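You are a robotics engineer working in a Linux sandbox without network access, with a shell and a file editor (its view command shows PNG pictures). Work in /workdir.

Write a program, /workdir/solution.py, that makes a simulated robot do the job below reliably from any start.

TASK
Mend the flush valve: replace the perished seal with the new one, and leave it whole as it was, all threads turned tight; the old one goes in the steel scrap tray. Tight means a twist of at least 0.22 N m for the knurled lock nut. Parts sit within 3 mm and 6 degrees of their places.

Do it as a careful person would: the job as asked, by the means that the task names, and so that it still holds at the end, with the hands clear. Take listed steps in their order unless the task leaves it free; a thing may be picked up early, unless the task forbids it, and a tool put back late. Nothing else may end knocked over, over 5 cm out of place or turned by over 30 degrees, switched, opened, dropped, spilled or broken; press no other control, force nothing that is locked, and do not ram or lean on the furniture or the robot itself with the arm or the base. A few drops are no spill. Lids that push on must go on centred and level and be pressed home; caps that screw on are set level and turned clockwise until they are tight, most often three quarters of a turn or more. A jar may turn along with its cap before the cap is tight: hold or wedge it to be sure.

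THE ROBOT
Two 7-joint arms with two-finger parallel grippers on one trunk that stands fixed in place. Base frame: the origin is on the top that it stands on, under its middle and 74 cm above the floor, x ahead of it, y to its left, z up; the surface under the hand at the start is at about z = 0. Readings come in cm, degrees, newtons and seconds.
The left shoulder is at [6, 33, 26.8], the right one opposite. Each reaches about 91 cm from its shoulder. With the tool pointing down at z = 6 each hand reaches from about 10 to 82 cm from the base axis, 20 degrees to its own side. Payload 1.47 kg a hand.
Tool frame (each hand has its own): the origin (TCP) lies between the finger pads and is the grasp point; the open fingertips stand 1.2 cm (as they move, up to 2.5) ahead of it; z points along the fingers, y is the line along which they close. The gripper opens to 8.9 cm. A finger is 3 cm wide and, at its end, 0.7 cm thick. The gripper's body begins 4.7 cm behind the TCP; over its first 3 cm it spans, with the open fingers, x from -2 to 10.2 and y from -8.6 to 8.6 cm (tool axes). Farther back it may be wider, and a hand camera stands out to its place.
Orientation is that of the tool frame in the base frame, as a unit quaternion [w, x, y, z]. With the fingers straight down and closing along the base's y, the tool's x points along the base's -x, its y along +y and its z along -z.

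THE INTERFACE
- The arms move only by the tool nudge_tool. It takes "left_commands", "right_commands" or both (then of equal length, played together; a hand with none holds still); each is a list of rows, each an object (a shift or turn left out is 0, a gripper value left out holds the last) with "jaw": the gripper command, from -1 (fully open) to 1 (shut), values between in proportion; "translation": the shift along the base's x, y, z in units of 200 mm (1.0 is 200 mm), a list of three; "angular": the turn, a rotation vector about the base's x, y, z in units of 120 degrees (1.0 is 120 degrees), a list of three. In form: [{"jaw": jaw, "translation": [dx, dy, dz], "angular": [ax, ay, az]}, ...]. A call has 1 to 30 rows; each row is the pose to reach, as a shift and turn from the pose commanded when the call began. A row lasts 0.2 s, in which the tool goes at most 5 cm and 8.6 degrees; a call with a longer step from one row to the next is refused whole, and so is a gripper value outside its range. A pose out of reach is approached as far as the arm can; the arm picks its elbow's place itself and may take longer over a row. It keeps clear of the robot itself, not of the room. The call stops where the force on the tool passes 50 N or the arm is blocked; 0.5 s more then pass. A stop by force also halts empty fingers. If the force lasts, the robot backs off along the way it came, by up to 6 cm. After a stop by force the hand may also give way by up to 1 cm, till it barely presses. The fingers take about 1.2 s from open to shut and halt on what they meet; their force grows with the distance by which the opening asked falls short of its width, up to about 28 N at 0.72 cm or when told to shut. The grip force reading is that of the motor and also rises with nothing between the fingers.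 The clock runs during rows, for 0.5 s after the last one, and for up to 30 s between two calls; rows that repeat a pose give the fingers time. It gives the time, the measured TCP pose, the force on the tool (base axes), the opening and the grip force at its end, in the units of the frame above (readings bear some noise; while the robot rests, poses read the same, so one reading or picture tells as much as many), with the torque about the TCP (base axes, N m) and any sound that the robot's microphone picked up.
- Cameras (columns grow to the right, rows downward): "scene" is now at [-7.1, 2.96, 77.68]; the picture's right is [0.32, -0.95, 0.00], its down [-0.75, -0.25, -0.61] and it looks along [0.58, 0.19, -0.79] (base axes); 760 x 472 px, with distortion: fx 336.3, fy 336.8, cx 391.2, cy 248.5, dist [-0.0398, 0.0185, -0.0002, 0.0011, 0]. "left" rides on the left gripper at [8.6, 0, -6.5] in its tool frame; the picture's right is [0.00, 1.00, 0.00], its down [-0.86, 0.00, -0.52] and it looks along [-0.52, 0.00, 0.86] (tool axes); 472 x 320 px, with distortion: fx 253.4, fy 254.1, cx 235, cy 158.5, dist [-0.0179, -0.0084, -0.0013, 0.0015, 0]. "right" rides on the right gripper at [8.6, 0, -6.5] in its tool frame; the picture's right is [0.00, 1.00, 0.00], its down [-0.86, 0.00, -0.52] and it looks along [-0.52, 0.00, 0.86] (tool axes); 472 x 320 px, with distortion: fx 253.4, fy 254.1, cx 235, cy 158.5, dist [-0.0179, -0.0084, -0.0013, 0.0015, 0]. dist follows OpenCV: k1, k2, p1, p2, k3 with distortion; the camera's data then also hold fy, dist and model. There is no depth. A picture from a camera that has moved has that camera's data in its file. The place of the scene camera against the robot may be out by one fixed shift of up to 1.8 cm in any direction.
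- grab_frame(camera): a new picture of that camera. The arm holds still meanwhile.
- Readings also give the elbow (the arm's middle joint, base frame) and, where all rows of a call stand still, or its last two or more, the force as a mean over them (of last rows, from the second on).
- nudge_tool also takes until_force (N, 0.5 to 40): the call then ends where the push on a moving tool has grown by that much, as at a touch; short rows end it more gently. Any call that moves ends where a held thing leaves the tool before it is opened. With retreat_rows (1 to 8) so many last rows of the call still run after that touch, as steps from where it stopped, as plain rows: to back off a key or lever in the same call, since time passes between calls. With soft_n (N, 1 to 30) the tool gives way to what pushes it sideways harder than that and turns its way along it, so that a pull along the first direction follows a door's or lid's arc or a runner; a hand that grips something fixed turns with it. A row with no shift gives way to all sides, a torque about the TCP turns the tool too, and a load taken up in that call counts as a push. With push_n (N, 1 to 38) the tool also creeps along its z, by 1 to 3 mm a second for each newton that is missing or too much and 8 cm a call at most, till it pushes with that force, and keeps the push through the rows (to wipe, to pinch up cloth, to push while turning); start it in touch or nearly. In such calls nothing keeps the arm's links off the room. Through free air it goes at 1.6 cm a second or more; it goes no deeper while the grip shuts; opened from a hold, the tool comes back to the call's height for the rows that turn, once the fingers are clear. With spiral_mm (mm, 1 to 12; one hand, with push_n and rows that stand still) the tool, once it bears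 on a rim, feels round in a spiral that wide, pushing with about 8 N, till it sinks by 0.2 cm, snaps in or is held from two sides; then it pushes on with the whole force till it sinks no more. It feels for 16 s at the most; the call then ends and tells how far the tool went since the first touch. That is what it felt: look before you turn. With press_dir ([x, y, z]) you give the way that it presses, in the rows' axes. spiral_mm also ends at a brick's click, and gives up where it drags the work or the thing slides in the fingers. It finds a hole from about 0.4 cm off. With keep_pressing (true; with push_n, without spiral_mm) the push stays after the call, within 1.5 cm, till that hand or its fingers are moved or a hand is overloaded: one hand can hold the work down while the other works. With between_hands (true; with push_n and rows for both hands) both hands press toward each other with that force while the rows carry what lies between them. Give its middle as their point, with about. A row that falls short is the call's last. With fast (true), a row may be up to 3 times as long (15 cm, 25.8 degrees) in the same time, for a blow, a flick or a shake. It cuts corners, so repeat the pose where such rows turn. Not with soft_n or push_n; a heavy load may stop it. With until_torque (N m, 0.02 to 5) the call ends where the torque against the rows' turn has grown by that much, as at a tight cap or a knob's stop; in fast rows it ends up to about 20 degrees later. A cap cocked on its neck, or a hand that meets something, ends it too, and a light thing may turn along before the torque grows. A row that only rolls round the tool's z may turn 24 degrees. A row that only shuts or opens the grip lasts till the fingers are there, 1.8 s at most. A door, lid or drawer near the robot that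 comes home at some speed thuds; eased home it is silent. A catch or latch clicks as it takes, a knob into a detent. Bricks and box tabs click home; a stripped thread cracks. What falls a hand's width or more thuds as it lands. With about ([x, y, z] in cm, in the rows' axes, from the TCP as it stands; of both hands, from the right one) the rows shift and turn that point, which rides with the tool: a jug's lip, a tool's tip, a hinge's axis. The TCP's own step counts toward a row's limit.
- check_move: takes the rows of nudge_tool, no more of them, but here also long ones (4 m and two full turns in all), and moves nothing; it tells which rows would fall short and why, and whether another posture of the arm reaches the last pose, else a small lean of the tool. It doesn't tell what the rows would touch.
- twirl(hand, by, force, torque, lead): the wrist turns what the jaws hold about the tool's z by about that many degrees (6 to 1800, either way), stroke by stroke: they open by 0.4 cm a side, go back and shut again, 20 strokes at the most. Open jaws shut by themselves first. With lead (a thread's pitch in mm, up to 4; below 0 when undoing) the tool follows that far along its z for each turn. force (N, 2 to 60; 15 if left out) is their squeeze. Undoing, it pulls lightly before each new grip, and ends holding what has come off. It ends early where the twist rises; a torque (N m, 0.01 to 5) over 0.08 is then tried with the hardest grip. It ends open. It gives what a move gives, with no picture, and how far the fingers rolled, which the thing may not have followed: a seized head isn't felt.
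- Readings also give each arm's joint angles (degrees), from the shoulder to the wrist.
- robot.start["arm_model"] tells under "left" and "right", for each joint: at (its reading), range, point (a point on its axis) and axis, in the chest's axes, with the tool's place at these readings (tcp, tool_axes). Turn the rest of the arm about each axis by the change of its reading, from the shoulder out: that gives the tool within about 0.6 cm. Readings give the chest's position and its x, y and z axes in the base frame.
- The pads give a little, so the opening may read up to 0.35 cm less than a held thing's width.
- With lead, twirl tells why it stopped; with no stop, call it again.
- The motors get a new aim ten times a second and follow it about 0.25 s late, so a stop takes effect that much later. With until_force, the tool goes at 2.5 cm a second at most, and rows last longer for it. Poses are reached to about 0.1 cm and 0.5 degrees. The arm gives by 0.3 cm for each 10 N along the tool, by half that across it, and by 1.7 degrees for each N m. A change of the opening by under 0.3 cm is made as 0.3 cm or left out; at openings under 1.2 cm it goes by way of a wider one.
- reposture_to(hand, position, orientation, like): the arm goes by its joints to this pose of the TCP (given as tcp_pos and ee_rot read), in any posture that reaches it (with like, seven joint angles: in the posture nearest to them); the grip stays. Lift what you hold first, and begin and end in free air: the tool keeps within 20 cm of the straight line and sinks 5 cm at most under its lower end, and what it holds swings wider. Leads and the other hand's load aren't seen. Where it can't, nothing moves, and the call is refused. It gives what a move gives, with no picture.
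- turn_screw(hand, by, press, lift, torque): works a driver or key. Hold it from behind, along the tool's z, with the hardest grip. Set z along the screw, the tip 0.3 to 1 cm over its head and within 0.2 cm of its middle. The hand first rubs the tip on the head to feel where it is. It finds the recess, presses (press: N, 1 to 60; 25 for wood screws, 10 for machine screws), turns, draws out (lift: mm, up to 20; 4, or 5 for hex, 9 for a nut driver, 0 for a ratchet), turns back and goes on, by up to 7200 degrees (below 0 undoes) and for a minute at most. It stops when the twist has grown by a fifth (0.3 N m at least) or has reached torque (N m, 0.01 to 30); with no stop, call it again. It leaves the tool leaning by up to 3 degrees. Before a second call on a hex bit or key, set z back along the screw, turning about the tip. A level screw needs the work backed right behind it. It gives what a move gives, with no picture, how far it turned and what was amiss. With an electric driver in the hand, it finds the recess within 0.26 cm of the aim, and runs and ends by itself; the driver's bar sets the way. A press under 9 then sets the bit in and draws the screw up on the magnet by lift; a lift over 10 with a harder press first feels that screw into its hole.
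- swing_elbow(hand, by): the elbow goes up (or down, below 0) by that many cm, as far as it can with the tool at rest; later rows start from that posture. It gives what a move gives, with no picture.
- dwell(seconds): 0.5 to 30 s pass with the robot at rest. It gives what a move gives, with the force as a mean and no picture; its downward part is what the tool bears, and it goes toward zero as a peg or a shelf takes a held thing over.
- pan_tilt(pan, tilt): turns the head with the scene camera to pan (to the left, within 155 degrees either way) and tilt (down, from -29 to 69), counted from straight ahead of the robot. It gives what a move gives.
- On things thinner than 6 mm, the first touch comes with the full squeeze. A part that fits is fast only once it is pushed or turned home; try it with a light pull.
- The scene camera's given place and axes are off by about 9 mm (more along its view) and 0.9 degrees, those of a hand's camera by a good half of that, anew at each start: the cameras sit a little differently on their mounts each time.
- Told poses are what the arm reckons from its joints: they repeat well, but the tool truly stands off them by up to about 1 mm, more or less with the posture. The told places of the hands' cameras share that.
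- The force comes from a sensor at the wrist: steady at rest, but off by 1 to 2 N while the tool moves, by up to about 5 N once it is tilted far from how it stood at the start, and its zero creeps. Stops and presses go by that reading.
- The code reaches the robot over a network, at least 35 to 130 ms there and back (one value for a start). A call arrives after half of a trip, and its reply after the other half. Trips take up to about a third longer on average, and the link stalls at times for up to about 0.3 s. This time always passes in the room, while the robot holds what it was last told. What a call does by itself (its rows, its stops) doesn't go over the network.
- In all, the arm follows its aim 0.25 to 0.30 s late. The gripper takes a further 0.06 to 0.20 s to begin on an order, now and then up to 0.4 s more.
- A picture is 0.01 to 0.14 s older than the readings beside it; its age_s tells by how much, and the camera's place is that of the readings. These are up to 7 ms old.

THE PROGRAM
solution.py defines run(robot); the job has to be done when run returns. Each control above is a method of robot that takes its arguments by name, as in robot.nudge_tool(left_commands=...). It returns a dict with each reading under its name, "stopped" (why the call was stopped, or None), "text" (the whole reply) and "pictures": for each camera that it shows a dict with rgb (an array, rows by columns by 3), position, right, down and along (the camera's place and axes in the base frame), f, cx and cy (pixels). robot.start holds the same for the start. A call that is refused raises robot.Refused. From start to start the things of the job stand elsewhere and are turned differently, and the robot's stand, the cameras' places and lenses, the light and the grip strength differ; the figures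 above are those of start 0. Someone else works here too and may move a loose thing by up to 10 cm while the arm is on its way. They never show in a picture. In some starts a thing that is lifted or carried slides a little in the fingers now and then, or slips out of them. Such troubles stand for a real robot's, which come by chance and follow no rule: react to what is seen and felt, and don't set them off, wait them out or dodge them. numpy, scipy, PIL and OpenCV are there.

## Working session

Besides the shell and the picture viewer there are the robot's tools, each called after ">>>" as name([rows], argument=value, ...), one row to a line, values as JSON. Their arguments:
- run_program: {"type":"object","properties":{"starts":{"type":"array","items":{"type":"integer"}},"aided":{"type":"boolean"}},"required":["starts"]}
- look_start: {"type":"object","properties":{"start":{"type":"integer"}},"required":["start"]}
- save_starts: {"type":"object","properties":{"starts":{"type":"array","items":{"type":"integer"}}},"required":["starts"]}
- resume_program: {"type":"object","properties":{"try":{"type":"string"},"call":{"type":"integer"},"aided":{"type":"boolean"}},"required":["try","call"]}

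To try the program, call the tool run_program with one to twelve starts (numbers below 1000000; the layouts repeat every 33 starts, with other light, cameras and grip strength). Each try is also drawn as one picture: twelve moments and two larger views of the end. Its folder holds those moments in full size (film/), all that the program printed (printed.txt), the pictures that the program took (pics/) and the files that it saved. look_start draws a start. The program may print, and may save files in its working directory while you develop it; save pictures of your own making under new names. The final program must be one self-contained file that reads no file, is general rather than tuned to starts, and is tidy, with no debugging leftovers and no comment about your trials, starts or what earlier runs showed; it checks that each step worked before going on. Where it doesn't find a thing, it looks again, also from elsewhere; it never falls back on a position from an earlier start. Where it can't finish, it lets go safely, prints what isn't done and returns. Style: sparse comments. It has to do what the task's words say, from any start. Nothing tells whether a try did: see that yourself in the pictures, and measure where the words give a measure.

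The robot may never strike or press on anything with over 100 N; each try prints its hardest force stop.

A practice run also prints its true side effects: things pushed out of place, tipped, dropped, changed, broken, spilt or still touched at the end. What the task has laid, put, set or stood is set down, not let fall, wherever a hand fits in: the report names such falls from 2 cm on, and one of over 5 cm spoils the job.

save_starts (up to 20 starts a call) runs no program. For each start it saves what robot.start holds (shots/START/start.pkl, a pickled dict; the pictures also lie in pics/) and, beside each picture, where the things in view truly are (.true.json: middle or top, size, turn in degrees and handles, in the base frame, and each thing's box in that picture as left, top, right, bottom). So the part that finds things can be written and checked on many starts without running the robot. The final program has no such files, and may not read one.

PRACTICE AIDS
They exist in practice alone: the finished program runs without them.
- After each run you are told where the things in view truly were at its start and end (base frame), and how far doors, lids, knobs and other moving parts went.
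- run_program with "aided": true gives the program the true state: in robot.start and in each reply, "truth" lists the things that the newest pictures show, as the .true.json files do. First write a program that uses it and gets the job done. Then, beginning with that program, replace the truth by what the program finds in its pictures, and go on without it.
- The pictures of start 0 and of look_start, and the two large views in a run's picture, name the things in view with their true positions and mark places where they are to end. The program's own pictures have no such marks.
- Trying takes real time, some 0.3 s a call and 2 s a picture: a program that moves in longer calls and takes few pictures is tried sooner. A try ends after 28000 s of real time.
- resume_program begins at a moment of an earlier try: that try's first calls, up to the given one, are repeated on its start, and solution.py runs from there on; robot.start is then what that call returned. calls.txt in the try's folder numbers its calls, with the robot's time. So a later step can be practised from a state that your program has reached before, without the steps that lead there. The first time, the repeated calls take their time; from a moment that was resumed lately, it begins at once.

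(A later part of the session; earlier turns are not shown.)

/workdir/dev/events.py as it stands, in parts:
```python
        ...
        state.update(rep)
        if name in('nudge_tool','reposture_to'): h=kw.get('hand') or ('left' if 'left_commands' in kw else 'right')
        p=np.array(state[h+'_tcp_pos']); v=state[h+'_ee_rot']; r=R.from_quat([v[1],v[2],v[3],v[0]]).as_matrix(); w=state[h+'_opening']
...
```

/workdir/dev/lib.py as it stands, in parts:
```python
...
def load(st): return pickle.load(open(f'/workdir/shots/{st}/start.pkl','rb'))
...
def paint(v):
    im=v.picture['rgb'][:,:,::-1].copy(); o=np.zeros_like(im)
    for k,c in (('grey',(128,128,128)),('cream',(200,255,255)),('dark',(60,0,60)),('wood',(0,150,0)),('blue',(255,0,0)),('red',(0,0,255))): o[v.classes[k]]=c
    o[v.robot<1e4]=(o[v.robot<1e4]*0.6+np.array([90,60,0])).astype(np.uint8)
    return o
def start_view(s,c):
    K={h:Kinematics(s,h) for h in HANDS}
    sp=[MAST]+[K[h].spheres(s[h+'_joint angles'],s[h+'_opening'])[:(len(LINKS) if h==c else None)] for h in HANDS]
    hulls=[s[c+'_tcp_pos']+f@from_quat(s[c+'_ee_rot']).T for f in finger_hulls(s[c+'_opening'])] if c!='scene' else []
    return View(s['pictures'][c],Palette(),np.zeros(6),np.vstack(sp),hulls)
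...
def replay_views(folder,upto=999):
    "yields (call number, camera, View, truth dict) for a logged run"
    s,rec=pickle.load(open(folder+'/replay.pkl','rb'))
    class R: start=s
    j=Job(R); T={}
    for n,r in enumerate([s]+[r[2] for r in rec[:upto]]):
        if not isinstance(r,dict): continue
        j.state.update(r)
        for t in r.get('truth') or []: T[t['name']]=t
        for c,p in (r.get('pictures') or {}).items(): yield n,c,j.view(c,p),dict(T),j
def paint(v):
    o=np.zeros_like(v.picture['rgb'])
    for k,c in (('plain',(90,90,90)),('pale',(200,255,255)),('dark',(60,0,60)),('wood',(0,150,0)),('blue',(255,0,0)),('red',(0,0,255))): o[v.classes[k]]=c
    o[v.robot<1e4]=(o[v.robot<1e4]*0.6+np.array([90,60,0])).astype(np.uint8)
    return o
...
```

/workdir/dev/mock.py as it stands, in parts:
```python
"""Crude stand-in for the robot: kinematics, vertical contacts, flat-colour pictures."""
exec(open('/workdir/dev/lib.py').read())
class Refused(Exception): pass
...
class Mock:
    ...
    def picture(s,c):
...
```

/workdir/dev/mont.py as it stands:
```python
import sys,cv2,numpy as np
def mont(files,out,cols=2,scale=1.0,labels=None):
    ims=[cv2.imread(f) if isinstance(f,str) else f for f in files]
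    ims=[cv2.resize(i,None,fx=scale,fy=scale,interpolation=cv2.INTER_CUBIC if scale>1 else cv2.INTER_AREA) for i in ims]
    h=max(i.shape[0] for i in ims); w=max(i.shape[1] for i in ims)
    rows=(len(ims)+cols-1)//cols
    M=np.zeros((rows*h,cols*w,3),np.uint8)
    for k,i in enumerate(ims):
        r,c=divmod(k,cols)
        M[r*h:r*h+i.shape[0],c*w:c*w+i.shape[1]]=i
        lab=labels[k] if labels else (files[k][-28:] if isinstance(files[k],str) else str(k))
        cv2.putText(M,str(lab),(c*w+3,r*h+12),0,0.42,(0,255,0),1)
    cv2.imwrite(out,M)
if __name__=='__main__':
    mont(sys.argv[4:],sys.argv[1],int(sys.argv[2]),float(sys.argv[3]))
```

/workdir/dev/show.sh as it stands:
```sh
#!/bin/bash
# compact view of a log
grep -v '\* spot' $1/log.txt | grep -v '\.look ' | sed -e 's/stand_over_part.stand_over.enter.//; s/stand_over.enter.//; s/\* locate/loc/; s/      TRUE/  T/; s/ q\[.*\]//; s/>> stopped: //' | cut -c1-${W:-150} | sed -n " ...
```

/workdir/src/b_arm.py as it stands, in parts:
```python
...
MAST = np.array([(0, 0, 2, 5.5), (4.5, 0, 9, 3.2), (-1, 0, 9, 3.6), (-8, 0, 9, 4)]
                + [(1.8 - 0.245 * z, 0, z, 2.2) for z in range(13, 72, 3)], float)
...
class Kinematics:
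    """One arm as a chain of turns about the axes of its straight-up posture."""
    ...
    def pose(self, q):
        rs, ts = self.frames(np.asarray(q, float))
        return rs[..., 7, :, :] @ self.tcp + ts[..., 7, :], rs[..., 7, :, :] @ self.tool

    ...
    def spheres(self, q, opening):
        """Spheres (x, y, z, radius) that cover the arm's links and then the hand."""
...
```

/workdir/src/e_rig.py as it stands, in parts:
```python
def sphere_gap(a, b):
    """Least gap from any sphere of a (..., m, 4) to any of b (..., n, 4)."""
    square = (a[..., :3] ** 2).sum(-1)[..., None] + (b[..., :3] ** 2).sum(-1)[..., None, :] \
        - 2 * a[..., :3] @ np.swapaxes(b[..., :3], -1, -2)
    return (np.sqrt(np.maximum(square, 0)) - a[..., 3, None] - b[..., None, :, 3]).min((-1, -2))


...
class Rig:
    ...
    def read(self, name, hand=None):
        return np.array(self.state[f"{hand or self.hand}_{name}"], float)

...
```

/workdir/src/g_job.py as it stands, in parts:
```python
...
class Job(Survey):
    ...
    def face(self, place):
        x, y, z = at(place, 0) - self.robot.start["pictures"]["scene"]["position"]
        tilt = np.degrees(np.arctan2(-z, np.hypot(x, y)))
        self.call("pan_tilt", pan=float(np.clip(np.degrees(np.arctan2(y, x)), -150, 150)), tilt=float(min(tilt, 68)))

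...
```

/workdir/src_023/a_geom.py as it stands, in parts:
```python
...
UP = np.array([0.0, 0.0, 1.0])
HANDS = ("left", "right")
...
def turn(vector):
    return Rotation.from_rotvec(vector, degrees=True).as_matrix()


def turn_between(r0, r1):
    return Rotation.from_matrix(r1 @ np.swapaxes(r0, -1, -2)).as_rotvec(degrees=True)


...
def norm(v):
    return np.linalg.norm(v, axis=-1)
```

>>> run_program(starts=[5,15,1,3,4,6,8,9,10,11,12,16], aided=true)

```text
start 5: the program ran to its end; ended at 402 s after 233 calls; force stops 0; side effects: none; picture: runs/025_start5/film.png
truly, at the start (base frame, cm): flush valve base middle [51.1, 23.5, 8.1], turned 127.0 degrees; new seal middle [20.8, 23.1, 2.3], turned -172.0 degrees; overflow tube middle [51.1, 23.5, 8.2], turned 127.0 degrees; valve float middle [51.1, 23.5, 6.0], turned 127.0 degrees; valve housing middle [51.1, 23.5, 7.8], turned 127.0 degrees; knurled lock nut middle [51.1, 23.5, 15.2], turned 127.0 degrees; perished seal middle [51.1, 23.5, 3.5], turned 127.0 degrees; scrap top [83.3, 28.3, 0.4], turned -168.0 degrees; valve leaflet middle [57.6, -17.8, 13.3], turned 169.0 degrees; small t-shirt middle [13.9, -12.8, 3.2], its own corners (two of the hem, then the upper outer ends) [[13.5, -4.9, 0.1], [14.3, -12.1, 0.1], [4.1, -17.7, 0.1], [21.6, -7.3, 0.1]], the middle of its top edge [11.7, -21.2, 0.5], 21% lying open; seal board middle [20.8, 23.1, 1.4], turned -172.0 degrees
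truly, at the end (base frame, cm): flush valve base middle [50.4, 23.2, 8.1], turned 127.0 degrees; new seal middle [50.4, 23.2, 3.5], turned -97.0 degrees; valve float middle [50.4, 23.1, 6.0], turned 132.0 degrees; valve housing middle [50.4, 23.1, 7.8], turned 125.0 degrees; knurled lock nut middle [50.4, 23.2, 15.2], turned -121.0 degrees; perished seal middle [83.2, 27.8, 0.7], turned 143.0 degrees; scrap top [83.4, 28.2, 0.4], turned -168.0 degrees; valve leaflet middle [57.6, -17.8, 13.3], turned 169.0 degrees; candle middle [40.0, -59.0, 29.8], turned -180.0 degrees; seal board middle [20.8, 23.1, 1.4], turned -172.0 degrees; steel scrap tray middle [83.4, 28.2, 1.4], turned -168.0 degrees
The seal is replaced and the lock nut is tight.
calls 233 sim 401.5 real 831

start 15: the program ran to its end; ended at 492 s after 330 calls; force stops 0; side effects: none; picture: runs/025_start15/film.png
truly, at the start (base frame, cm): flush valve base middle [21.1, -23.6, 8.1], turned -127.0 degrees; valve housing middle [21.1, -23.6, 7.8], turned -127.0 degrees; knurled lock nut middle [21.1, -23.6, 15.2], turned -127.0 degrees; perished seal middle [21.1, -23.6, 3.5], turned -127.0 degrees; scrap top [13.4, 10.4, 0.4], turned -68.0 degrees; small t-shirt middle [42.8, -56.1, 3.2], its own corners (two of the hem, then the upper outer ends) [[34.9, -56.5, 0.1], [42.1, -55.7, 0.1], [47.7, -65.9, 0.1], [37.3, -48.4, 0.1]], the middle of its top edge [51.2, -58.3, 0.5], 21% lying open; valve leaflet middle [46.1, -18.3, 13.3], turned -83.0 degrees; seal board middle [13.8, -51.9, 1.4], turned -119.0 degrees; purple towel middle [40.8, 22.3, 1.8], its own corners [[38.6, 29.0, 0.3], [31.6, 14.3, 0.3], [52.6, 12.5, 0.3], [40.6, 27.7, 4.8]], 32% lying open
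truly, at the end (base frame, cm): flush valve base middle [20.2, -23.2, 8.1], turned -123.0 degrees; new seal middle [20.2, -23.2, 3.5], turned -1.0 degrees; overflow tube middle [20.2, -23.2, 8.2], turned -121.0 degrees; valve float middle [20.2, -23.2, 6.0], turned -121.0 degrees; valve housing middle [20.1, -23.2, 7.8], turned -123.0 degrees; knurled lock nut middle [20.2, -23.2, 15.2], turned -106.0 degrees; perished seal middle [13.4, 10.6, 0.7], turned 119.0 degrees; scrap top [13.4, 10.5, 0.4], turned -68.0 degrees; valve leaflet middle [46.1, -18.3, 13.3], turned -83.0 degrees; purple towel middle [40.8, 22.3, 1.8], its own corners [[38.6, 29.0, 0.3], [31.6, 14.3, 0.3], [52.6, 12.5, 0.3], [40.6, 27.7, 4.8]], 32% lying open; seal board middle [13.8, -51.9, 1.4], turned -119.0 degrees
The seal is replaced and the lock nut is tight.
calls 330 sim 491.8 real 1074

start 1: the program ran to its end; ended at 240 s after 151 calls; force stops 0; side effects: fv worn is still touched; picture: runs/025_start1/film.png
truly, at the start (base frame, cm): flush valve base middle [15.8, 16.5, 8.1], turned -160.0 degrees; new seal middle [13.7, -0.2, 2.3], turned -57.0 degrees; valve housing middle [15.8, 16.5, 7.8], turned -160.0 degrees; knurled lock nut middle [15.8, 16.5, 15.2], turned -160.0 degrees; valve leaflet middle [47.2, 22.9, 13.3], turned -75.0 degrees; small t-shirt middle [42.8, -16.1, 3.2], its own corners (two of the hem, then the upper outer ends) [[34.9, -16.5, 0.1], [42.1, -15.7, 0.1], [47.7, -25.9, 0.1], [37.3, -8.4, 0.1]], the middle of its top edge [51.2, -18.3, 0.5], 21% lying open; steel scrap tray middle [12.4, 56.1, 1.4], turned -59.0 degrees; purple towel middle [40.8, 62.3, 1.8], its own corners [[38.6, 69.0, 0.3], [31.6, 54.3, 0.3], [52.6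, 52.5, 0.3], [40.6, 67.7, 4.8]], 32% lying open; seal board middle [13.7, -0.2, 1.4], turned -57.0 degrees
truly, at the end (base frame, cm): flush valve base middle [16.1, 16.7, 8.1], turned -157.0 degrees; new seal middle [13.7, -0.2, 2.3], turned -57.0 degrees; overflow tube middle [31.5, 16.5, 4.5], turned 99.0 degrees; valve float middle [31.5, 16.5, 2.3], turned 99.0 degrees; valve housing middle [-0.1, 14.9, 6.6], turned 99.0 degrees; knurled lock nut middle [31.6, 6.0, 0.8], turned 96.0 degrees; perished seal middle [6.8, 56.0, 15.5], turned 69.0 degrees; scrap top [12.4, 56.1, 0.4], turned -59.0 degrees; steel scrap tray middle [12.4, 56.1, 1.4], turned -59.0 degrees; purple towel middle [40.8, 62.3, 1.8], its own corners [[38.6, 69.0, 0.3], [31.6, 54.3, 0.3], [52.6, 52.5, 0.3], [40.6, 67.7, 4.8]], 32% lying open; small t-shirt middle [42.8, -16.1, 3.2], its own corners (two of the hem, then the upper outer ends) [[34.9, -16.5, 0.1], [42.1, -15.7, 0.1], [47.7, -25.9, 0.1], [37.3, -8.4, 0.1]], the middle of its top edge [51.2, -18.3, 0.5], 21% lying open
Not finished: the scrap tray can't be found
calls 151 sim 239.8 real 529

start 3: the program ran to its end; ended at 473 s after 307 calls; force stops 0; side effects: none; picture: runs/025_start3/film.png
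truly, at the start (base frame, cm): flush valve base middle [10.7, 15.7, 8.1], turned 91.0 degrees; valve housing middle [10.7, 15.7, 7.8], turned 91.0 degrees; knurled lock nut middle [10.7, 15.7, 15.2], turned 91.0 degrees; scrap top [28.0, -15.3, 0.4], turned 109.0 degrees; steel scrap tray middle [28.0, -15.3, 1.4], turned 109.0 degrees
truly, at the end (base frame, cm): flush valve base middle [10.4, 15.3, 8.1], turned 92.0 degrees; valve housing middle [10.4, 15.2, 7.8], turned 92.0 degrees; knurled lock nut middle [10.4, 15.3, 15.2], turned 131.0 degrees; perished seal middle [28.1, -14.9, 0.7], turned 153.0 degrees; scrap top [28.0, -15.3, 0.4], turned 109.0 degrees; valve leaflet middle [-17.7, 21.9, 13.3], turned 84.0 degrees; seal board middle [21.2, 44.0, 1.4], turned 65.0 degrees; steel scrap tray middle [28.0, -15.3, 1.4], turned 109.0 degrees
The seal is replaced and the lock nut is tight.
calls 307 sim 473.4 real 1040

start 4: the program ran to its end; ended at 500 s after 317 calls; force stops 0; side effects: none; picture: runs/025_start4/film.png
truly, at the start (base frame, cm): flush valve base middle [8.0, -17.1, 8.1], turned -130.0 degrees; valve housing middle [8.0, -17.1, 7.8], turned -130.0 degrees; knurled lock nut middle [8.0, -17.1, 15.2], turned -130.0 degrees; perished seal middle [8.0, -17.1, 3.5], turned -130.0 degrees; scrap top [10.9, 10.9, 0.4], turned -90.0 degrees; small t-shirt middle [42.8, -56.1, 3.2], its own corners (two of the hem, then the upper outer ends) [[34.9, -56.5, 0.1], [42.1, -55.7, 0.1], [47.7, -65.9, 0.1], [37.3, -48.4, 0.1]], the middle of its top edge [51.2, -58.3, 0.5], 21% lying open; valve leaflet middle [45.2, -19.1, 13.3], turned -81.0 degrees; purple towel middle [40.8, 22.2, 1.8], its own corners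 [[38.6, 29.0, 0.3], [31.6, 14.3, 0.3], [52.6, 12.5, 0.3], [40.6, 27.7, 4.8]], 32% lying open; steel scrap tray middle [10.9, 10.9, 1.4], turned -90.0 degrees
truly, at the end (base frame, cm): flush valve base middle [7.8, -17.4, 8.1], turned -122.0 degrees; new seal middle [7.8, -17.4, 3.5], turned -25.0 degrees; overflow tube middle [7.8, -17.4, 8.2], turned -122.0 degrees; valve float middle [7.8, -17.4, 6.0], turned -122.0 degrees; valve housing middle [7.9, -17.4, 7.8], turned -122.0 degrees; knurled lock nut middle [7.8, -17.4, 15.2], turned -65.0 degrees; perished seal middle [11.1, 11.5, 0.7], turned 176.0 degrees; scrap top [10.9, 10.9, 0.4], turned -90.0 degrees; purple towel middle [40.8, 22.2, 1.8], its own corners [[38.6, 29.0, 0.3], [31.6, 14.3, 0.3], [52.6, 12.5, 0.3], [40.6, 27.7, 4.8]], 32% lying open; steel scrap tray middle [10.9, 10.9, 1.4], turned -90.0 degrees; valve leaflet middle [45.2, -19.1, 13.3], turned -81.0 degrees
The seal is replaced and the lock nut is tight.
calls 317 sim 500.3 real 1043

start 6: the program ran to its end; ended at 443 s after 279 calls; force stops 0; side effects: none; picture: runs/025_start6/film.png
truly, at the start (base frame, cm): flush valve base middle [46.0, 11.9, 8.1], turned 113.0 degrees; new seal middle [26.3, 21.1, 2.3], turned 153.0 degrees; overflow tube middle [46.0, 11.9, 8.2], turned 113.0 degrees; valve float middle [46.0, 11.9, 6.0], turned 113.0 degrees; valve housing middle [46.0, 11.9, 7.8], turned 113.0 degrees; knurled lock nut middle [46.0, 11.9, 15.2], turned 113.0 degrees; perished seal middle [46.0, 11.9, 3.5], turned 113.0 degrees; scrap top [78.3, 7.4, 0.4], turned -170.0 degrees; valve leaflet middle [55.5, -14.6, 13.3], turned -173.0 degrees; seal board middle [26.3, 21.1, 1.4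], turned 153.0 degrees; small t-shirt middle [13.9, -12.8, 3.2], its own corners (two of the hem, then the upper outer ends) [[13.5, -4.9, 0.1], [14.3, -12.1, 0.1], [4.1, -17.7, 0.1], [21.6, -7.3, 0.1]], the middle of its top edge [11.7, -21.2, 0.5], 21% lying open
truly, at the end (base frame, cm): flush valve base middle [46.5, 11.7, 8.1], turned 108.0 degrees; new seal middle [46.6, 11.7, 3.5], turned 69.0 degrees; overflow tube middle [46.5, 11.8, 8.2], turned 107.0 degrees; valve float middle [46.6, 11.8, 6.0], turned 107.0 degrees; valve housing middle [46.5, 11.8, 7.8], turned 108.0 degrees; knurled lock nut middle [46.5, 11.7, 15.2], turned -126.0 degrees; perished seal middle [78.5, 6.5, 0.7], turned 100.0 degrees; scrap top [78.3, 7.4, 0.4], turned -170.0 degrees; valve leaflet middle [55.5, -14.6, 13.3], turned -173.0 degrees; seal board middle [26.3, 21.1, 1.4], turned 153.0 degrees; steel scrap tray middle [78.3, 7.4, 1.4], turned -170.0 degrees
The seal is replaced and the lock nut is tight.
calls 279 sim 442.8 real 907

start 8: the program ran to its end; ended at 465 s after 289 calls; force stops 0; side effects: none; picture: runs/025_start8/film.png
truly, at the start (base frame, cm): flush valve base middle [39.5, 5.7, 8.1], turned 137.0 degrees; new seal middle [24.6, 28.1, 2.3], turned -166.0 degrees; overflow tube middle [39.5, 5.7, 8.2], turned 137.0 degrees; valve float middle [39.5, 5.7, 6.0], turned 137.0 degrees; valve housing middle [39.5, 5.7, 7.8], turned 137.0 degrees; knurled lock nut middle [39.5, 5.7, 15.2], turned 137.0 degrees; perished seal middle [39.5, 5.7, 3.5], turned 137.0 degrees; scrap top [82.5, 27.5, 0.4], turned -163.0 degrees; valve leaflet middle [57.6, -15.8, 13.3], turned 174.0 degrees; seal board middle [24.6, 28.1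, 1.4], turned -166.0 degrees; small t-shirt middle [13.9, -12.8, 3.2], its own corners (two of the hem, then the upper outer ends) [[13.5, -4.9, 0.1], [14.3, -12.1, 0.1], [4.1, -17.7, 0.1], [21.6, -7.3, 0.1]], the middle of its top edge [11.7, -21.2, 0.5], 21% lying open
truly, at the end (base frame, cm): flush valve base middle [39.2, 5.8, 8.1], turned 139.0 degrees; new seal middle [39.2, 5.9, 3.5], turned -92.0 degrees; overflow tube middle [39.1, 5.8, 8.2], turned 140.0 degrees; valve float middle [39.1, 5.8, 6.0], turned 140.0 degrees; valve housing middle [39.1, 5.8, 7.8], turned 139.0 degrees; knurled lock nut middle [39.2, 5.8, 15.2], turned 111.0 degrees; perished seal middle [82.5, 27.5, 0.7], turned -178.0 degrees; scrap top [82.5, 27.5, 0.4], turned -163.0 degrees; candle middle [40.0, -59.0, 29.8], turned 180.0 degrees; valve leaflet middle [57.6, -15.8, 13.3], turned 174.0 degrees; potted plant middle [25.0, -58.0, 38.5], turned 180.0 degrees; seal board middle [24.6, 28.1, 1.4], turned -166.0 degrees; small t-shirt middle [13.9, -12.8, 3.2], its own corners (two of the hem, then the upper outer ends) [[13.5, -4.9, 0.1], [14.3, -12.1, 0.1], [4.1, -17.7, 0.1], [21.6, -7.3, 0.1]], the middle of its top edge [11.7, -21.2, 0.5], 21% lying open
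The seal is replaced and the lock nut is tight.
calls 289 sim 465.0 real 960

start 9: the program ran to its end; ended at 402 s after 233 calls; force stops 0; side effects: none; picture: runs/025_start9/film.png
truly, at the start (base frame, cm): flush valve base middle [39.4, 12.9, 8.1], turned -164.0 degrees; new seal middle [27.0, 27.1, 2.3], turned 166.0 degrees; overflow tube middle [39.4, 12.9, 8.2], turned -164.0 degrees; valve float middle [39.4, 12.9, 6.0], turned -164.0 degrees; valve housing middle [39.4, 12.9, 7.8], turned -164.0 degrees; knurled lock nut middle [39.4, 12.9, 15.2], turned -164.0 degrees; perished seal middle [39.4, 12.9, 3.5], turned -164.0 degrees; scrap top [85.5, 27.5, 0.4], turned 170.0 degrees; valve leaflet middle [54.1, -18.3, 13.3], turned 173.0 degrees; seal board middle [27.0, 27.1, 1.4], turned 166.0 degrees
truly, at the end (base frame, cm): flush valve base middle [39.1, 12.7, 8.1], turned -158.0 degrees; new seal middle [39.1, 12.8, 3.5], turned 5.0 degrees; valve housing middle [39.1, 12.7, 7.8], turned -159.0 degrees; knurled lock nut middle [39.1, 12.7, 15.2], turned -64.0 degrees; valve leaflet middle [54.1, -18.3, 13.3], turned 173.0 degrees; seal board middle [27.0, 27.1, 1.4], turned 166.0 degrees; small t-shirt middle [13.9, -12.8, 3.2], its own corners (two of the hem, then the upper outer ends) [[13.5, -4.9, 0.1], [14.3, -12.1, 0.1], [4.1, -17.7, 0.1], [21.6, -7.3, 0.1]], the middle of its top edge [11.7, -21.2, 0.5], 21% lying open
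The seal is replaced and the lock nut is tight.
calls 233 sim 402.0 real 841

start 10: the program ran to its end; ended at 382 s after 231 calls; force stops 0; side effects: none; picture: runs/025_start10/film.png
truly, at the start (base frame, cm): flush valve base middle [46.1, 6.4, 8.1], turned 122.0 degrees; new seal middle [26.1, 29.5, 2.3], turned -168.0 degrees; overflow tube middle [46.1, 6.4, 8.2], turned 122.0 degrees; valve float middle [46.1, 6.4, 6.0], turned 122.0 degrees; valve housing middle [46.1, 6.4, 7.8], turned 122.0 degrees; knurled lock nut middle [46.1, 6.4, 15.2], turned 122.0 degrees; perished seal middle [46.1, 6.4, 3.5], turned 122.0 degrees; scrap top [78.1, 31.9, 0.4], turned -179.0 degrees; valve leaflet middle [52.4, -17.4, 13.3], turned 172.0 degrees; seal board middle [26.1, 29.5, 1.4], turned -168.0 degrees; small t-shirt middle [13.9, -12.8, 3.2], its own corners (two of the hem, then the upper outer ends) [[13.5, -4.9, 0.1], [14.3, -12.1, 0.1], [4.1, -17.7, 0.1], [21.6, -7.3, 0.1]], the middle of its top edge [11.7, -21.2, 0.5], 21% lying open; steel scrap tray middle [78.1, 31.9, 1.4], turned -179.0 degrees
truly, at the end (base frame, cm): flush valve base middle [45.6, 6.0, 8.1], turned 121.0 degrees; new seal middle [45.6, 6.0, 3.5], turned -80.0 degrees; valve housing middle [45.5, 5.9, 7.8], turned 120.0 degrees; knurled lock nut middle [45.6, 6.0, 15.2], turned -108.0 degrees; perished seal middle [78.3, 31.8, 0.7], turned 139.0 degrees; scrap top [78.1, 31.9, 0.4], turned -179.0 degrees; valve leaflet middle [52.4, -17.4, 13.3], turned 172.0 degrees; seal board middle [26.1, 29.5, 1.4], turned -168.0 degrees
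The seal is replaced and the lock nut is tight.
calls 231 sim 382.3 real 839

start 11: the program ran to its end; ended at 200 s after 120 calls; force stops 0; side effects: fv worn is still touched; picture: runs/025_start11/film.png
truly, at the start (base frame, cm): flush valve base middle [42.8, 11.7, 8.1], turned 127.0 degrees; new seal middle [23.9, 25.0, 2.3], turned 162.0 degrees; overflow tube middle [42.8, 11.7, 8.2], turned 127.0 degrees; valve float middle [42.8, 11.7, 6.0], turned 127.0 degrees; valve housing middle [42.8, 11.7, 7.8], turned 127.0 degrees; knurled lock nut middle [42.8, 11.7, 15.2], turned 127.0 degrees; perished seal middle [42.8, 11.7, 3.5], turned 127.0 degrees; scrap top [85.6, 13.3, 0.4], turned 157.0 degrees; valve leaflet middle [52.6, -14.1, 13.3], turned -177.0 degrees; seal board middle [23.9, 25.0, 1.4], turned 162.0 degrees; small t-shirt middle [13.9, -12.8, 3.2], its own corners (two of the hem, then the upper outer ends) [[13.5, -4.9, 0.1], [14.3, -12.1, 0.1], [4.1, -17.7, 0.1], [21.6, -7.3, 0.1]], the middle of its top edge [11.7, -21.2, 0.5], 21% lying open
truly, at the end (base frame, cm): flush valve base middle [42.6, 11.9, 8.1], turned 128.0 degrees; new seal middle [23.9, 25.0, 2.3], turned 162.0 degrees; overflow tube middle [58.6, 25.4, 4.5], turned 114.0 degrees; valve float middle [58.6, 25.4, 2.3], turned 114.0 degrees; valve housing middle [45.1, 28.5, 6.6], turned 144.0 degrees; knurled lock nut middle [58.6, 12.0, 0.8], turned -105.0 degrees; perished seal middle [63.8, 1.6, 23.1], turned 84.0 degrees; scrap top [85.6, 13.3, 0.4], turned 157.0 degrees; valve leaflet middle [52.6, -14.1, 13.3], turned -177.0 degrees; steel scrap tray middle [85.6, 13.3, 1.4], turned 157.0 degrees; candle middle [40.0, -59.0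, 29.8], turned 180.0 degrees; potted plant middle [25.0, -58.0, 38.5], turned 180.0 degrees; purple towel middle [92.3, -10.9, 1.8], its own corners [[99.0, -8.6, 0.3], [84.3, -1.6, 0.3], [82.5, -22.6, 0.3], [97.7, -10.6, 4.8]], 32% lying open
Not finished: no clear way to the scrap tray
calls 120 sim 199.0 real 430

start 12: the program ran to its end; ended at 422 s after 250 calls; force stops 0; side effects: none; picture: runs/025_start12/film.png
truly, at the start (base frame, cm): flush valve base middle [39.3, 22.9, 8.1], turned -142.0 degrees; new seal middle [22.3, 30.1, 2.3], turned 158.0 degrees; overflow tube middle [39.3, 22.9, 8.2], turned -142.0 degrees; valve float middle [39.3, 22.9, 6.0], turned -142.0 degrees; valve housing middle [39.3, 22.9, 7.8], turned -142.0 degrees; knurled lock nut middle [39.3, 22.9, 15.2], turned -142.0 degrees; perished seal middle [39.3, 22.9, 3.5], turned -142.0 degrees; scrap top [84.5, 10.2, 0.4], turned 179.0 degrees; valve leaflet middle [55.4, -17.0, 13.3], turned 163.0 degrees; seal board middle [22.3, 30.1, 1.4], turned 158.0 degrees
truly, at the end (base frame, cm): flush valve base middle [39.5, 22.9, 8.1], turned -135.0 degrees; new seal middle [39.5, 22.9, 3.5], turned 117.0 degrees; valve housing middle [39.5, 22.9, 7.8], turned -136.0 degrees; knurled lock nut middle [39.5, 22.9, 15.2], turned -90.0 degrees; perished seal middle [84.3, 10.4, 0.7], turned -50.0 degrees; scrap top [84.5, 10.2, 0.4], turned 179.0 degrees; valve leaflet middle [55.4, -17.0, 13.3], turned 163.0 degrees; seal board middle [22.3, 30.1, 1.4], turned 158.0 degrees
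The seal is replaced and the lock nut is tight.
calls 250 sim 422.4 real 880

start 16: the program ran to its end; ended at 310 s after 188 calls; force stops 0; side effects: none; picture: runs/025_start16/film.png
truly, at the start (base frame, cm): flush valve base middle [47.1, 19.1, 8.1], turned 165.0 degrees; new seal middle [25.0, 25.3, 2.3], turned 166.0 degrees; overflow tube middle [47.1, 19.1, 8.2], turned 165.0 degrees; valve float middle [47.1, 19.1, 6.0], turned 165.0 degrees; valve housing middle [47.1, 19.1, 7.8], turned 165.0 degrees; knurled lock nut middle [47.1, 19.1, 15.2], turned 165.0 degrees; perished seal middle [47.1, 19.1, 3.5], turned 165.0 degrees; scrap top [84.2, 30.4, 0.4], turned 172.0 degrees; valve leaflet middle [51.0, -15.4, 13.3], turned 171.0 degrees; seal board middle [25.0, 25.3, 1.4], turned 166.0 degrees; purple towel middle [92.3, -10.8, 1.8], its own corners [[99.0, -8.6, 0.3], [84.3, -1.6, 0.3], [82.5, -22.6, 0.3], [97.7, -10.6, 4.8]], 32% lying open
truly, at the end (base frame, cm): flush valve base middle [47.0, 19.3, 8.1], turned 167.0 degrees; new seal middle [47.0, 19.2, 3.5], turned -179.0 degrees; valve housing middle [46.9, 19.3, 7.8], turned 168.0 degrees; knurled lock nut middle [43.7, 10.9, 0.8], turned 43.0 degrees; seal board middle [25.0, 25.3, 1.4], turned 166.0 degrees; valve leaflet middle [51.0, -15.4, 13.3], turned 171.0 degrees; candle middle [40.0, -59.0, 29.8], turned -180.0 degrees
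Not finished: the lock nut slipped out of the fingers
calls 188 sim 310.2 real 649
```

```bash
cd /workdir; python3 dev/events.py runs/025_* | grep -v 'discard.let_go MOVED' | cut -c1-210; for s in 1 11 16; do echo; W=190 dev/show.sh runs/025_start$s | tail -14; done
```

```text
== runs/025_start1
== runs/025_start10
== runs/025_start11
== runs/025_start12
== runs/025_start15
== runs/025_start16
  151 t=252.6 refit.thread_on.move SLID tube held 5.0s by [0.01 0.09 0.59] tilt 0 w=2.32
  167 t=278.8 take.lift.go_to_height.move SLID hous held 2.4s by [ 0.13 -0.02  0.84] tilt 1 w=5.72
  188 t=310.2 screw_on.stand_over.enter.travel MOVED nut [34.6  8.8 18.7] -> [43.7 10.9  0.8] tilt 180 (last seen 187) hand [45.6  17.9  21.51]
== runs/025_start3
== runs/025_start4
== runs/025_start5
== runs/025_start6
== runs/025_start8
== runs/025_start9

141 t=220.8 take.travel L p[15.06 16.93 23.45] az97 F[0.7 -0.4 -1.0] Mz0.010 w3.67
142 t=222.2 take.travel L p[16.12 16.62 21.59] az135 F[-0.5 0.1 -0.5] Mz-0.010 w3.67
    loc ('valve', True, [16.16, 16.72])
144 t=224.0 take.move L p[16.72 16.02 20.09] az135 F[-1.0 -0.2 -0.5] Mz-0.070 w5.95
145 t=224.8 take.move L p[16.68 16.12 19.59] az135 F[-1.3 0.2 0.0] Mz-0.070 w5.95
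146 t=231.4 take.lower.go_to_height.move L p[16.69 16.10 4.90] az135 F[-1.2 -0.2 0.0] Mz-0.080 w5.95
147 t=232.8 take.shut_on.grip L p[16.69 16.09 4.91] az135 F[-1.0 0.0 -0.4] Mz-0.060 w4.65
  T old[16.1, 16.7, 3.5]/-156.0/tilt1
148 t=234.7 take.lift.go_to_height.move L p[16.73 16.13 19.65] az135 F[-1.0 -0.1 -0.2] Mz-0.070 w4.65
  T base[16.1, 16.7, 8.1]/-157.0 old[16.1, 16.8, 18.2]/-156.0/tilt1
149 t=237.4 discard.enter.travel L p[20.85 34.85 20.33] az-106 F[0.6 0.8 -0.2] Mz-0.050 w4.65
  T old[20.9, 34.1, 18.9]/-37.0/tilt9
150 t=239.8 discard.enter.travel L p[6.20 56.00 17.01] az-0 F[0.4 -0.7 -1.9] Mz0.040 w4.65
  T old[6.8, 56.0, 15.5]/69.0/tilt10

110 t=186.0 take.move L p[43.25 12.30 19.51] az-150 F[0.0 -0.2 0.2] Mz0.010 w5.95
111 t=193.3 take.lower.go_to_height.move L p[43.23 12.37 4.84] az-150 F[0.1 -0.4 0.1] Mz-0.010 w5.95
112 t=195.3 take.shut_on.grip L p[43.31 12.38 4.88] az-150 F[-0.2 0.0 0.2] Mz0.030 w4.65
  T base[42.7, 11.9, 8.1]/129.0 old[42.6, 12.0, 3.5]/129.0
113 t=197.2 take.lift.go_to_height.move L p[43.29 12.38 19.60] az-150 F[0.1 -0.1 -0.2] Mz0.010 w4.65
  T base[42.6, 11.9, 8.1]/128.0 old[42.6, 12.0, 18.2]/129.0
114 t=199.0 discard.enter.travel L p[63.48 2.30 24.37] az162 F[0.0 -0.2 -0.2] Mz0.020 w4.53
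  T old[63.8, 1.6, 23.0]/84.0/tilt51
115 discard.enter.travel REFUSED it found no way there; nothing moved
116 discard.enter.travel REFUSED it found no way there; nothing moved
117 discard.enter.travel REFUSED it found no way there; nothing moved
118 discard.enter.travel REFUSED it found no way there; nothing moved
119 discard.enter.travel REFUSED it found no way there; nothing moved
120 discard.enter.travel REFUSED it found no way there; nothing moved

177 t=296.1 refit.let_go.go_to_height.move L p[46.89 19.22 21.57] az-45 F[-0.4 0.2 -0.2] Mz-0.010 w7.04
178 t=296.9 refit.move L p[46.92 19.22 21.60] az-45 F[-0.3 0.2 -0.2] Mz0.000 w7.04
    loc ('valve', True, [46.86, 19.22])
180 t=299.0 take.travel L p[42.45 10.24 24.19] az-47 F[0.0 0.1 0.0] Mz-0.010 w7.04
181 t=300.3 take.travel L p[34.57 8.99 7.09] az-90 F[-0.4 0.2 -0.1] Mz0.000 w7.04
    loc ('lock nut', True, [34.55, 9.25])
183 t=301.8 take.move L p[34.62 9.34 5.56] az-90 F[-0.1 0.3 -0.1] Mz0.000 w5.24
184 t=302.6 take.move L p[34.58 9.27 5.05] az-90 F[-0.3 0.1 -0.1] Mz0.000 w5.24
185 t=304.1 take.lower.go_to_height.move L p[34.63 9.30 2.69] az-90 F[-0.2 0.0 0.1] Mz0.010 w5.24
186 t=305.7 take.shut_on.grip L p[34.60 9.32 2.68] az-90 F[-0.6 0.2 -0.2] Mz0.010 w3.24
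187 t=308.7 take.lift.go_to_height.move L p[34.58 9.22 20.52] az-90 F[-0.5 0.2 -0.5] Mz0.000 w3.24
  T nut[34.6, 8.8, 18.7]/-75.0
188 t=310.2 screw_on.travel L p[45.60 17.90 21.51] az-64 F[-0.3 0.3 0.1] Mz-0.030 w0.00 >> heard: thud | stopped (left hand): the held thing left the tool; the commanded pose is now the meas
  T nut[43.7, 10.9, 0.8]/43.0/tilt180
```

```bash
cd /workdir; cat > /tmp/t1.py <<'EOF'
exec(open('/workdir/dev/lib.py').read())
for f in sorted(glob.glob('runs/02[345]_*')):
    s,rec=pickle.load(open(f+'/replay.pkl','rb')); st=dict(s)
    for n,(name,kw,rep) in enumerate(rec,1):
        if isinstance(rep,str):
            if name=='reposture_to':
                h=kw['hand']; arm=Kinematics(s,h); q0=np.array(st[h+'_joint angles']); q1=np.array(kw['like'])
                line=np.linspace(q0,q1,20); p,r=arm.pose(line); o=HANDS[1-HANDS.index(h)]
                ob=Kinematics(s,o).spheres(st[o+'_joint angles'],st[o+'_opening']); sp=arm.spheres(line,4.6)
                print(f[5:],n,q0.round(),q1.round(),p[0].round(),p[-1].round(),'dev',norm(p-np.linspace(p[0],p[-1],20)).max().round(1),'sink',(min(p[0,2],p[-1,2])-p[:,2].min()).round(1),'other',sphere_gap(sp[:,5:],ob).min().round(1),'mast',sphere_gap(sp[:,5:],MAST).min().round(1))
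        else: st.update(rep)
# accepted far moves
for f in sorted(glob.glob('runs/02[45]_*')):
    s,rec=pickle.load(open(f+'/replay.pkl','rb')); st=dict(s)
    for n,(name,kw,rep) in enumerate(rec,1):
        if isinstance(rep,str): continue
        if name=='reposture_to' and kw['position'][0]>72:
            h=kw['hand']; print('ok',f[5:],n,np.round(st[h+'_joint angles']),np.round(kw['like']),np.round(np.array(rep[h+'_joint angles'])-kw['like']))
        st.update(rep)
V=list(replay_views('runs/025_start1'))[-1]; v=V[2]
V2=[x for x in replay_views('runs/025_start16') if x[0]==182][0]
cv2.imwrite('/tmp/a.png',np.vstack([np.hstack([v.picture['rgb'][:,:,::-1],paint(v)]),np.hstack([V2[2].picture['rgb'][:,:,::-1],paint(V2[2])])]))
EOF
python3 /tmp/t1.py
```

```text
023_start0 101 [  3.  22.  -7.  73.  21.  85. -30.] [ 18.  45.  -0.  67. -33.  65. -89.] [65. 27. 33.] [75. 21. 17.] dev 2.7 sink 0.0 other 25.0 mast 18.9
024_start13 167 [-47. -50. -19. 165.  21.  83.  57.] [-15. -68.  -4. 131.  42.  91.  63.] [ 23. -41.  20.] [ 26. -24.  53.] dev 6.9 sink 0.0 other 37.6 mast 12.1
025_start10 113 [ 44. -12. -12. 146.  61.  18.  97.] [ 16.  51.  -0.  55. -31.  77. -81.] [46.  7. 20.] [75. 25. 17.] dev 11.6 sink 0.1 other 19.8 mast 18.9
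025_start11 115 [18. 31.  2. 77. 28. 69. -7.] [  20.   43.    0.   74.  -26.   41. -129.] [63.  2. 24.] [78. 12. 17.] dev 2.9 sink 0.0 other 24.9 mast 18.9
025_start11 116 [18. 31.  2. 77. 28. 69. -7.] [   6.   45.   21.   72.  -45.   47. -120.] [63.  2. 24.] [78. 12. 17.] dev 3.4 sink 0.0 other 24.9 mast 18.9
025_start11 117 [18. 31.  2. 77. 28. 69. -7.] [  34.   45.  -20.   74.   -6.   38. -139.] [63.  2. 24.] [78. 12. 17.] dev 3.0 sink 0.1 other 24.9 mast 18.9
025_start11 118 [18. 31.  2. 77. 28. 69. -7.] [  16.   39.   -0.   82.  -16.   31. -152.] [63.  2. 24.] [78. 14. 17.] dev 2.9 sink 0.0 other 24.9 mast 18.9
025_start11 119 [18. 31.  2. 77. 28. 69. -7.] [   3.   41.   19.   81.  -35.   35. -141.] [63.  2. 24.] [78. 14. 17.] dev 3.7 sink 0.0 other 24.9 mast 18.9
025_start11 120 [18. 31.  2. 77. 28. 69. -7.] [  30.   40.  -18.   83.    4.   30. -163.] [63.  2. 24.] [78. 14. 17.] dev 2.5 sink 0.0 other 24.9 mast 18.9
025_start16 115 [ 18. -12. -15. 143.  51.  48.  73.] [ 16.  57.   0.  47. -31.  71. -96.] [47. 20. 20.] [79. 24. 17.] dev 2.1 sink 0.0 other 29.1 mast 18.9
ok 024_start0 110 [ 21.   9.  10. 116. -36.  81. -46.] [ 18.  45.  -0.  67. -33.  65. -89.] [-0.  0.  1. -0. -1.  0.  1.]
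ok 024_start2 113 [  5.  -7. -14. 137.  48.  56.  66.] [ 2. 57. -0. 46. 31. 78. 86.] [ 1. -0. -1.  1.  1. -0. -0.]
ok 025_start12 122 [ 11.   2. -14. 123.  26.  87.  34.] [ 10.  49.   0.  64.  24.  44. 131.] [ 1.  0. -1. -0.  1.  1. -1.]
ok 025_start16 116 [ 18. -12. -15. 143.  51.  48.  73.] [ -7.  40.   0.  77.  32.  48. 109.] [ 0.  0. -1. -0.  1.  0. -0.]
ok 025_start5 113 [ 13. -11. -12. 142.  55.  39.  79.] [ -6.  42.  -0.  74.  31.  49. 111.] [-0. -0.  1. -0. -0.  0. -0.]
ok 025_start6 115 [ 44. -17. -20. 150.  55.  21.  95.] [ -3.  54.  23.  57.  11.  60. 109.] [ 1. -0. -1. -0.  1.  0. -0.]
ok 025_start8 153 [ 46. -16. -20. 147.  50.  41.  78.] [ -5.  42.   0.  75.  31.  48. 112.] [ 0.  0. -1. -1.  1.  1. -0.]
ok 025_start9 110 [ 38. -22. -25. 150.  42.  47.  76.] [ -5.  46.   0.  67.  30.  50. 114.] [ 0.  0. -1. -0.  1.  0. -0.]
```

View /tmp/a.png

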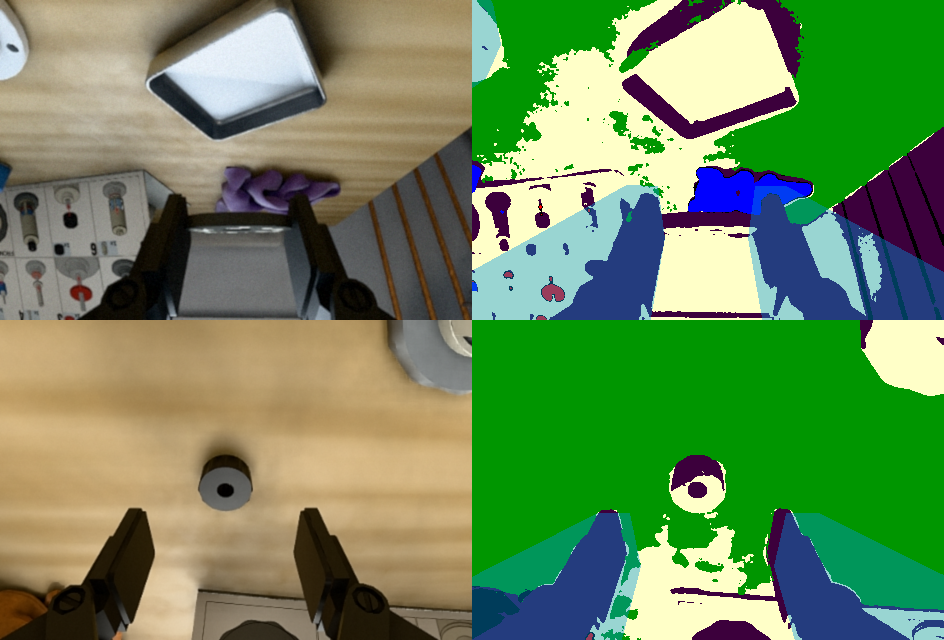

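```bash
cd /workdir; cat > /tmp/t1.py <<'EOF'
exec(open('/workdir/dev/lib.py').read())
rows=[]
for f in sorted(glob.glob('runs/02[2345]_*')):
    if not os.path.exists(f+'/replay.pkl'): continue
    s,rec=pickle.load(open(f+'/replay.pkl','rb')); st=dict(s)
    for n,(name,kw,rep) in enumerate(rec,1):
        if name=='reposture_to':
            h=kw['hand']; arm=Kinematics(s,h); q0=np.array(st[h+'_joint angles']); q1=np.array(kw['like'])
            line=np.linspace(q0,q1,21); p,r=arm.pose(line)
            w=turn_between(r[0],r[-1]); sl=turn(np.linspace(0,1,21)[:,None]*w)@r[0]
            dev=norm(turn_between(sl,r)).max()
            up=r@(r[0].T@UP); tilt=np.degrees(np.arccos(up[:,2].clip(-1,1)))
            up1=r@(r[-1].T@UP); tilt1=np.degrees(np.arccos(up1[:,2].clip(-1,1)))
            zt=np.degrees(np.arccos(-r[:,2,2].clip(-1,1)))
            rows.append((isinstance(rep,str),st[h+'_grip_force']>10,f[5:],n,dev,tilt.max(),tilt[-1],tilt.max()-tilt[-1],zt[0],zt.max(),zt[-1],norm(w),np.abs(q1-q0).max(),0 if isinstance(rep,str) else rep['time']-st['time']-0.7-np.abs(q1-q0).max()/50))
        if not isinstance(rep,str): st.update(rep)
print('refused loaded run call dev tiltmax tiltend excess z0 zmax z1 turn dq extra_time')
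show=lambda r:print(*r[:4],np.round(r[4:],0 ),round(r[-1],1))
for r in rows:
    if r[0]: show(r)
L=[r for r in rows if not r[0] and r[1]]
print(len(L),len(rows))
for k in (5,7,4):
    print('by',k)
    for r in sorted(L,key=lambda r:-r[k])[:9]: show(r)
EOF
python3 /tmp/t1.py
```

```text
refused loaded run call dev tiltmax tiltend excess z0 zmax z1 turn dq extra_time
True True 023_start0 101 [  6.  41.  41.   0.  18.  30.  30. 106.  59.   0.] 0
True True 024_start13 167 [ 5. 45. 45.  0. 40. 51. 51. 56. 34.  0.] 0
True True 025_start10 113 [173.  52.  10.  41.  40.  40.  30. 135. 178.   0.] 0
True True 025_start11 115 [ 15.  46.  43.   3.  28.  30.  30. 157. 122.   0.] 0
True True 025_start11 116 [ 13.  45.  43.   2.  28.  30.  30. 157. 113.   0.] 0
True True 025_start11 117 [ 17.  46.  43.   3.  28.  30.  30. 157. 132.   0.] 0
True True 025_start11 118 [ 17.  48.  43.   5.  28.  30.  30. 171. 145.   0.] 0
True True 025_start11 119 [ 15.  47.  43.   4.  28.  30.  30. 171. 134.   0.] 0
True True 025_start11 120 [ 18.  49.  43.   6.  28.  30.  30. 171. 156.   0.] 0
True True 025_start16 115 [172.  45.  10.  35.  40.  40.  30. 135. 169.   0.] 0
161 561
by 5
False True 025_start9 123 [  6.  56.  56.   0.  40.  40.  26. 146. 106.   0.] 0.2
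False True 025_start11 114 [ 2. 51. 51.  0. 40. 40. 28. 62. 43.  0.] 0.2
False True 023_start0 100 [ 4. 51. 51.  0. 40. 40. 18. 79. 63.  0.] 0.1
False True 025_start10 127 [ 16.  43.  40.   3.  40.  40.   0.  97. 135.  -0.] -0.0
False True 025_start8 166 [ 14.  41.  40.   1.  40.  40.   0.  84. 115.   0.] 0.2
False True 023_start0 102 [  4.  41.  41.   0.  18.  30.  30. 106.  72.   0.] 0.3
False True 024_start2 127 [ 3. 41. 41.  0. 40. 40.  1. 72. 46.  0.] 0.3
False True 025_start6 128 [ 3. 40. 40.  0. 40. 40.  0. 83. 40.  0.] 0.3
False True 024_start0 124 [  8.  40.  40.   0.  40.  40.   1. 111.  93.   0.] 0.1
by 7
False True 025_start12 122 [15. 21. 10. 11. 40. 40. 30. 90. 97.  0.] 0.2
False True 025_start15 154 [ 17.  20.  10.  11.  40.  40.  30. 121. 103.   0.] 0.0
False True 025_start12 85 [ 7.  6.  0.  6.  0.  7.  0. 79. 70.  0.] 0.2
False True 025_start1 136 [  6.   6.   0.   6.  14.  14.  14. 105. 113.   0.] 0.2
False True 025_start9 74 [ 5.  5.  0.  5.  0.  5.  0. 19. 37.  1.] 1.1
False True 025_start9 178 [ 5.  4.  0.  4.  0.  5.  0. 30. 36.  0.] 0.4
False True 025_start10 184 [ 5.  4.  0.  4.  0.  5.  0. 15. 39.  0.] 0.1
False True 024_start7 169 [  9.  13.   9.   3.  39.  39.  30. 136.  78.   0.] 0.1
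False True 025_start10 127 [ 16.  43.  40.   3.  40.  40.   0.  97. 135.  -0.] -0.0
by 4
False True 024_start13 244 [179.   5.   5.   0.   0.   5.   5. 115. 170.   0.] 0.3
False True 025_start15 154 [ 17.  20.  10.  11.  40.  40.  30. 121. 103.   0.] 0.0
False True 025_start4 179 [ 17.  40.  40.   0.  40.  40.   0.  97. 140.   0.] 0.2
False True 025_start10 127 [ 16.  43.  40.   3.  40.  40.   0.  97. 135.  -0.] -0.0
False True 025_start12 122 [15. 21. 10. 11. 40. 40. 30. 90. 97.  0.] 0.2
False True 025_start3 169 [ 15.  40.  40.   0.  40.  40.   0.  50. 103.   0.] 0.1
False True 025_start8 166 [ 14.  41.  40.   1.  40.  40.   0.  84. 115.   0.] 0.2
False True 025_start6 115 [11. 12. 10.  2. 40. 40. 30. 18. 94.  0.] 0.1
False True 024_start13 186 [10. 40. 40.  0. 40. 40.  0. 42. 62.  0.] 0.4
```

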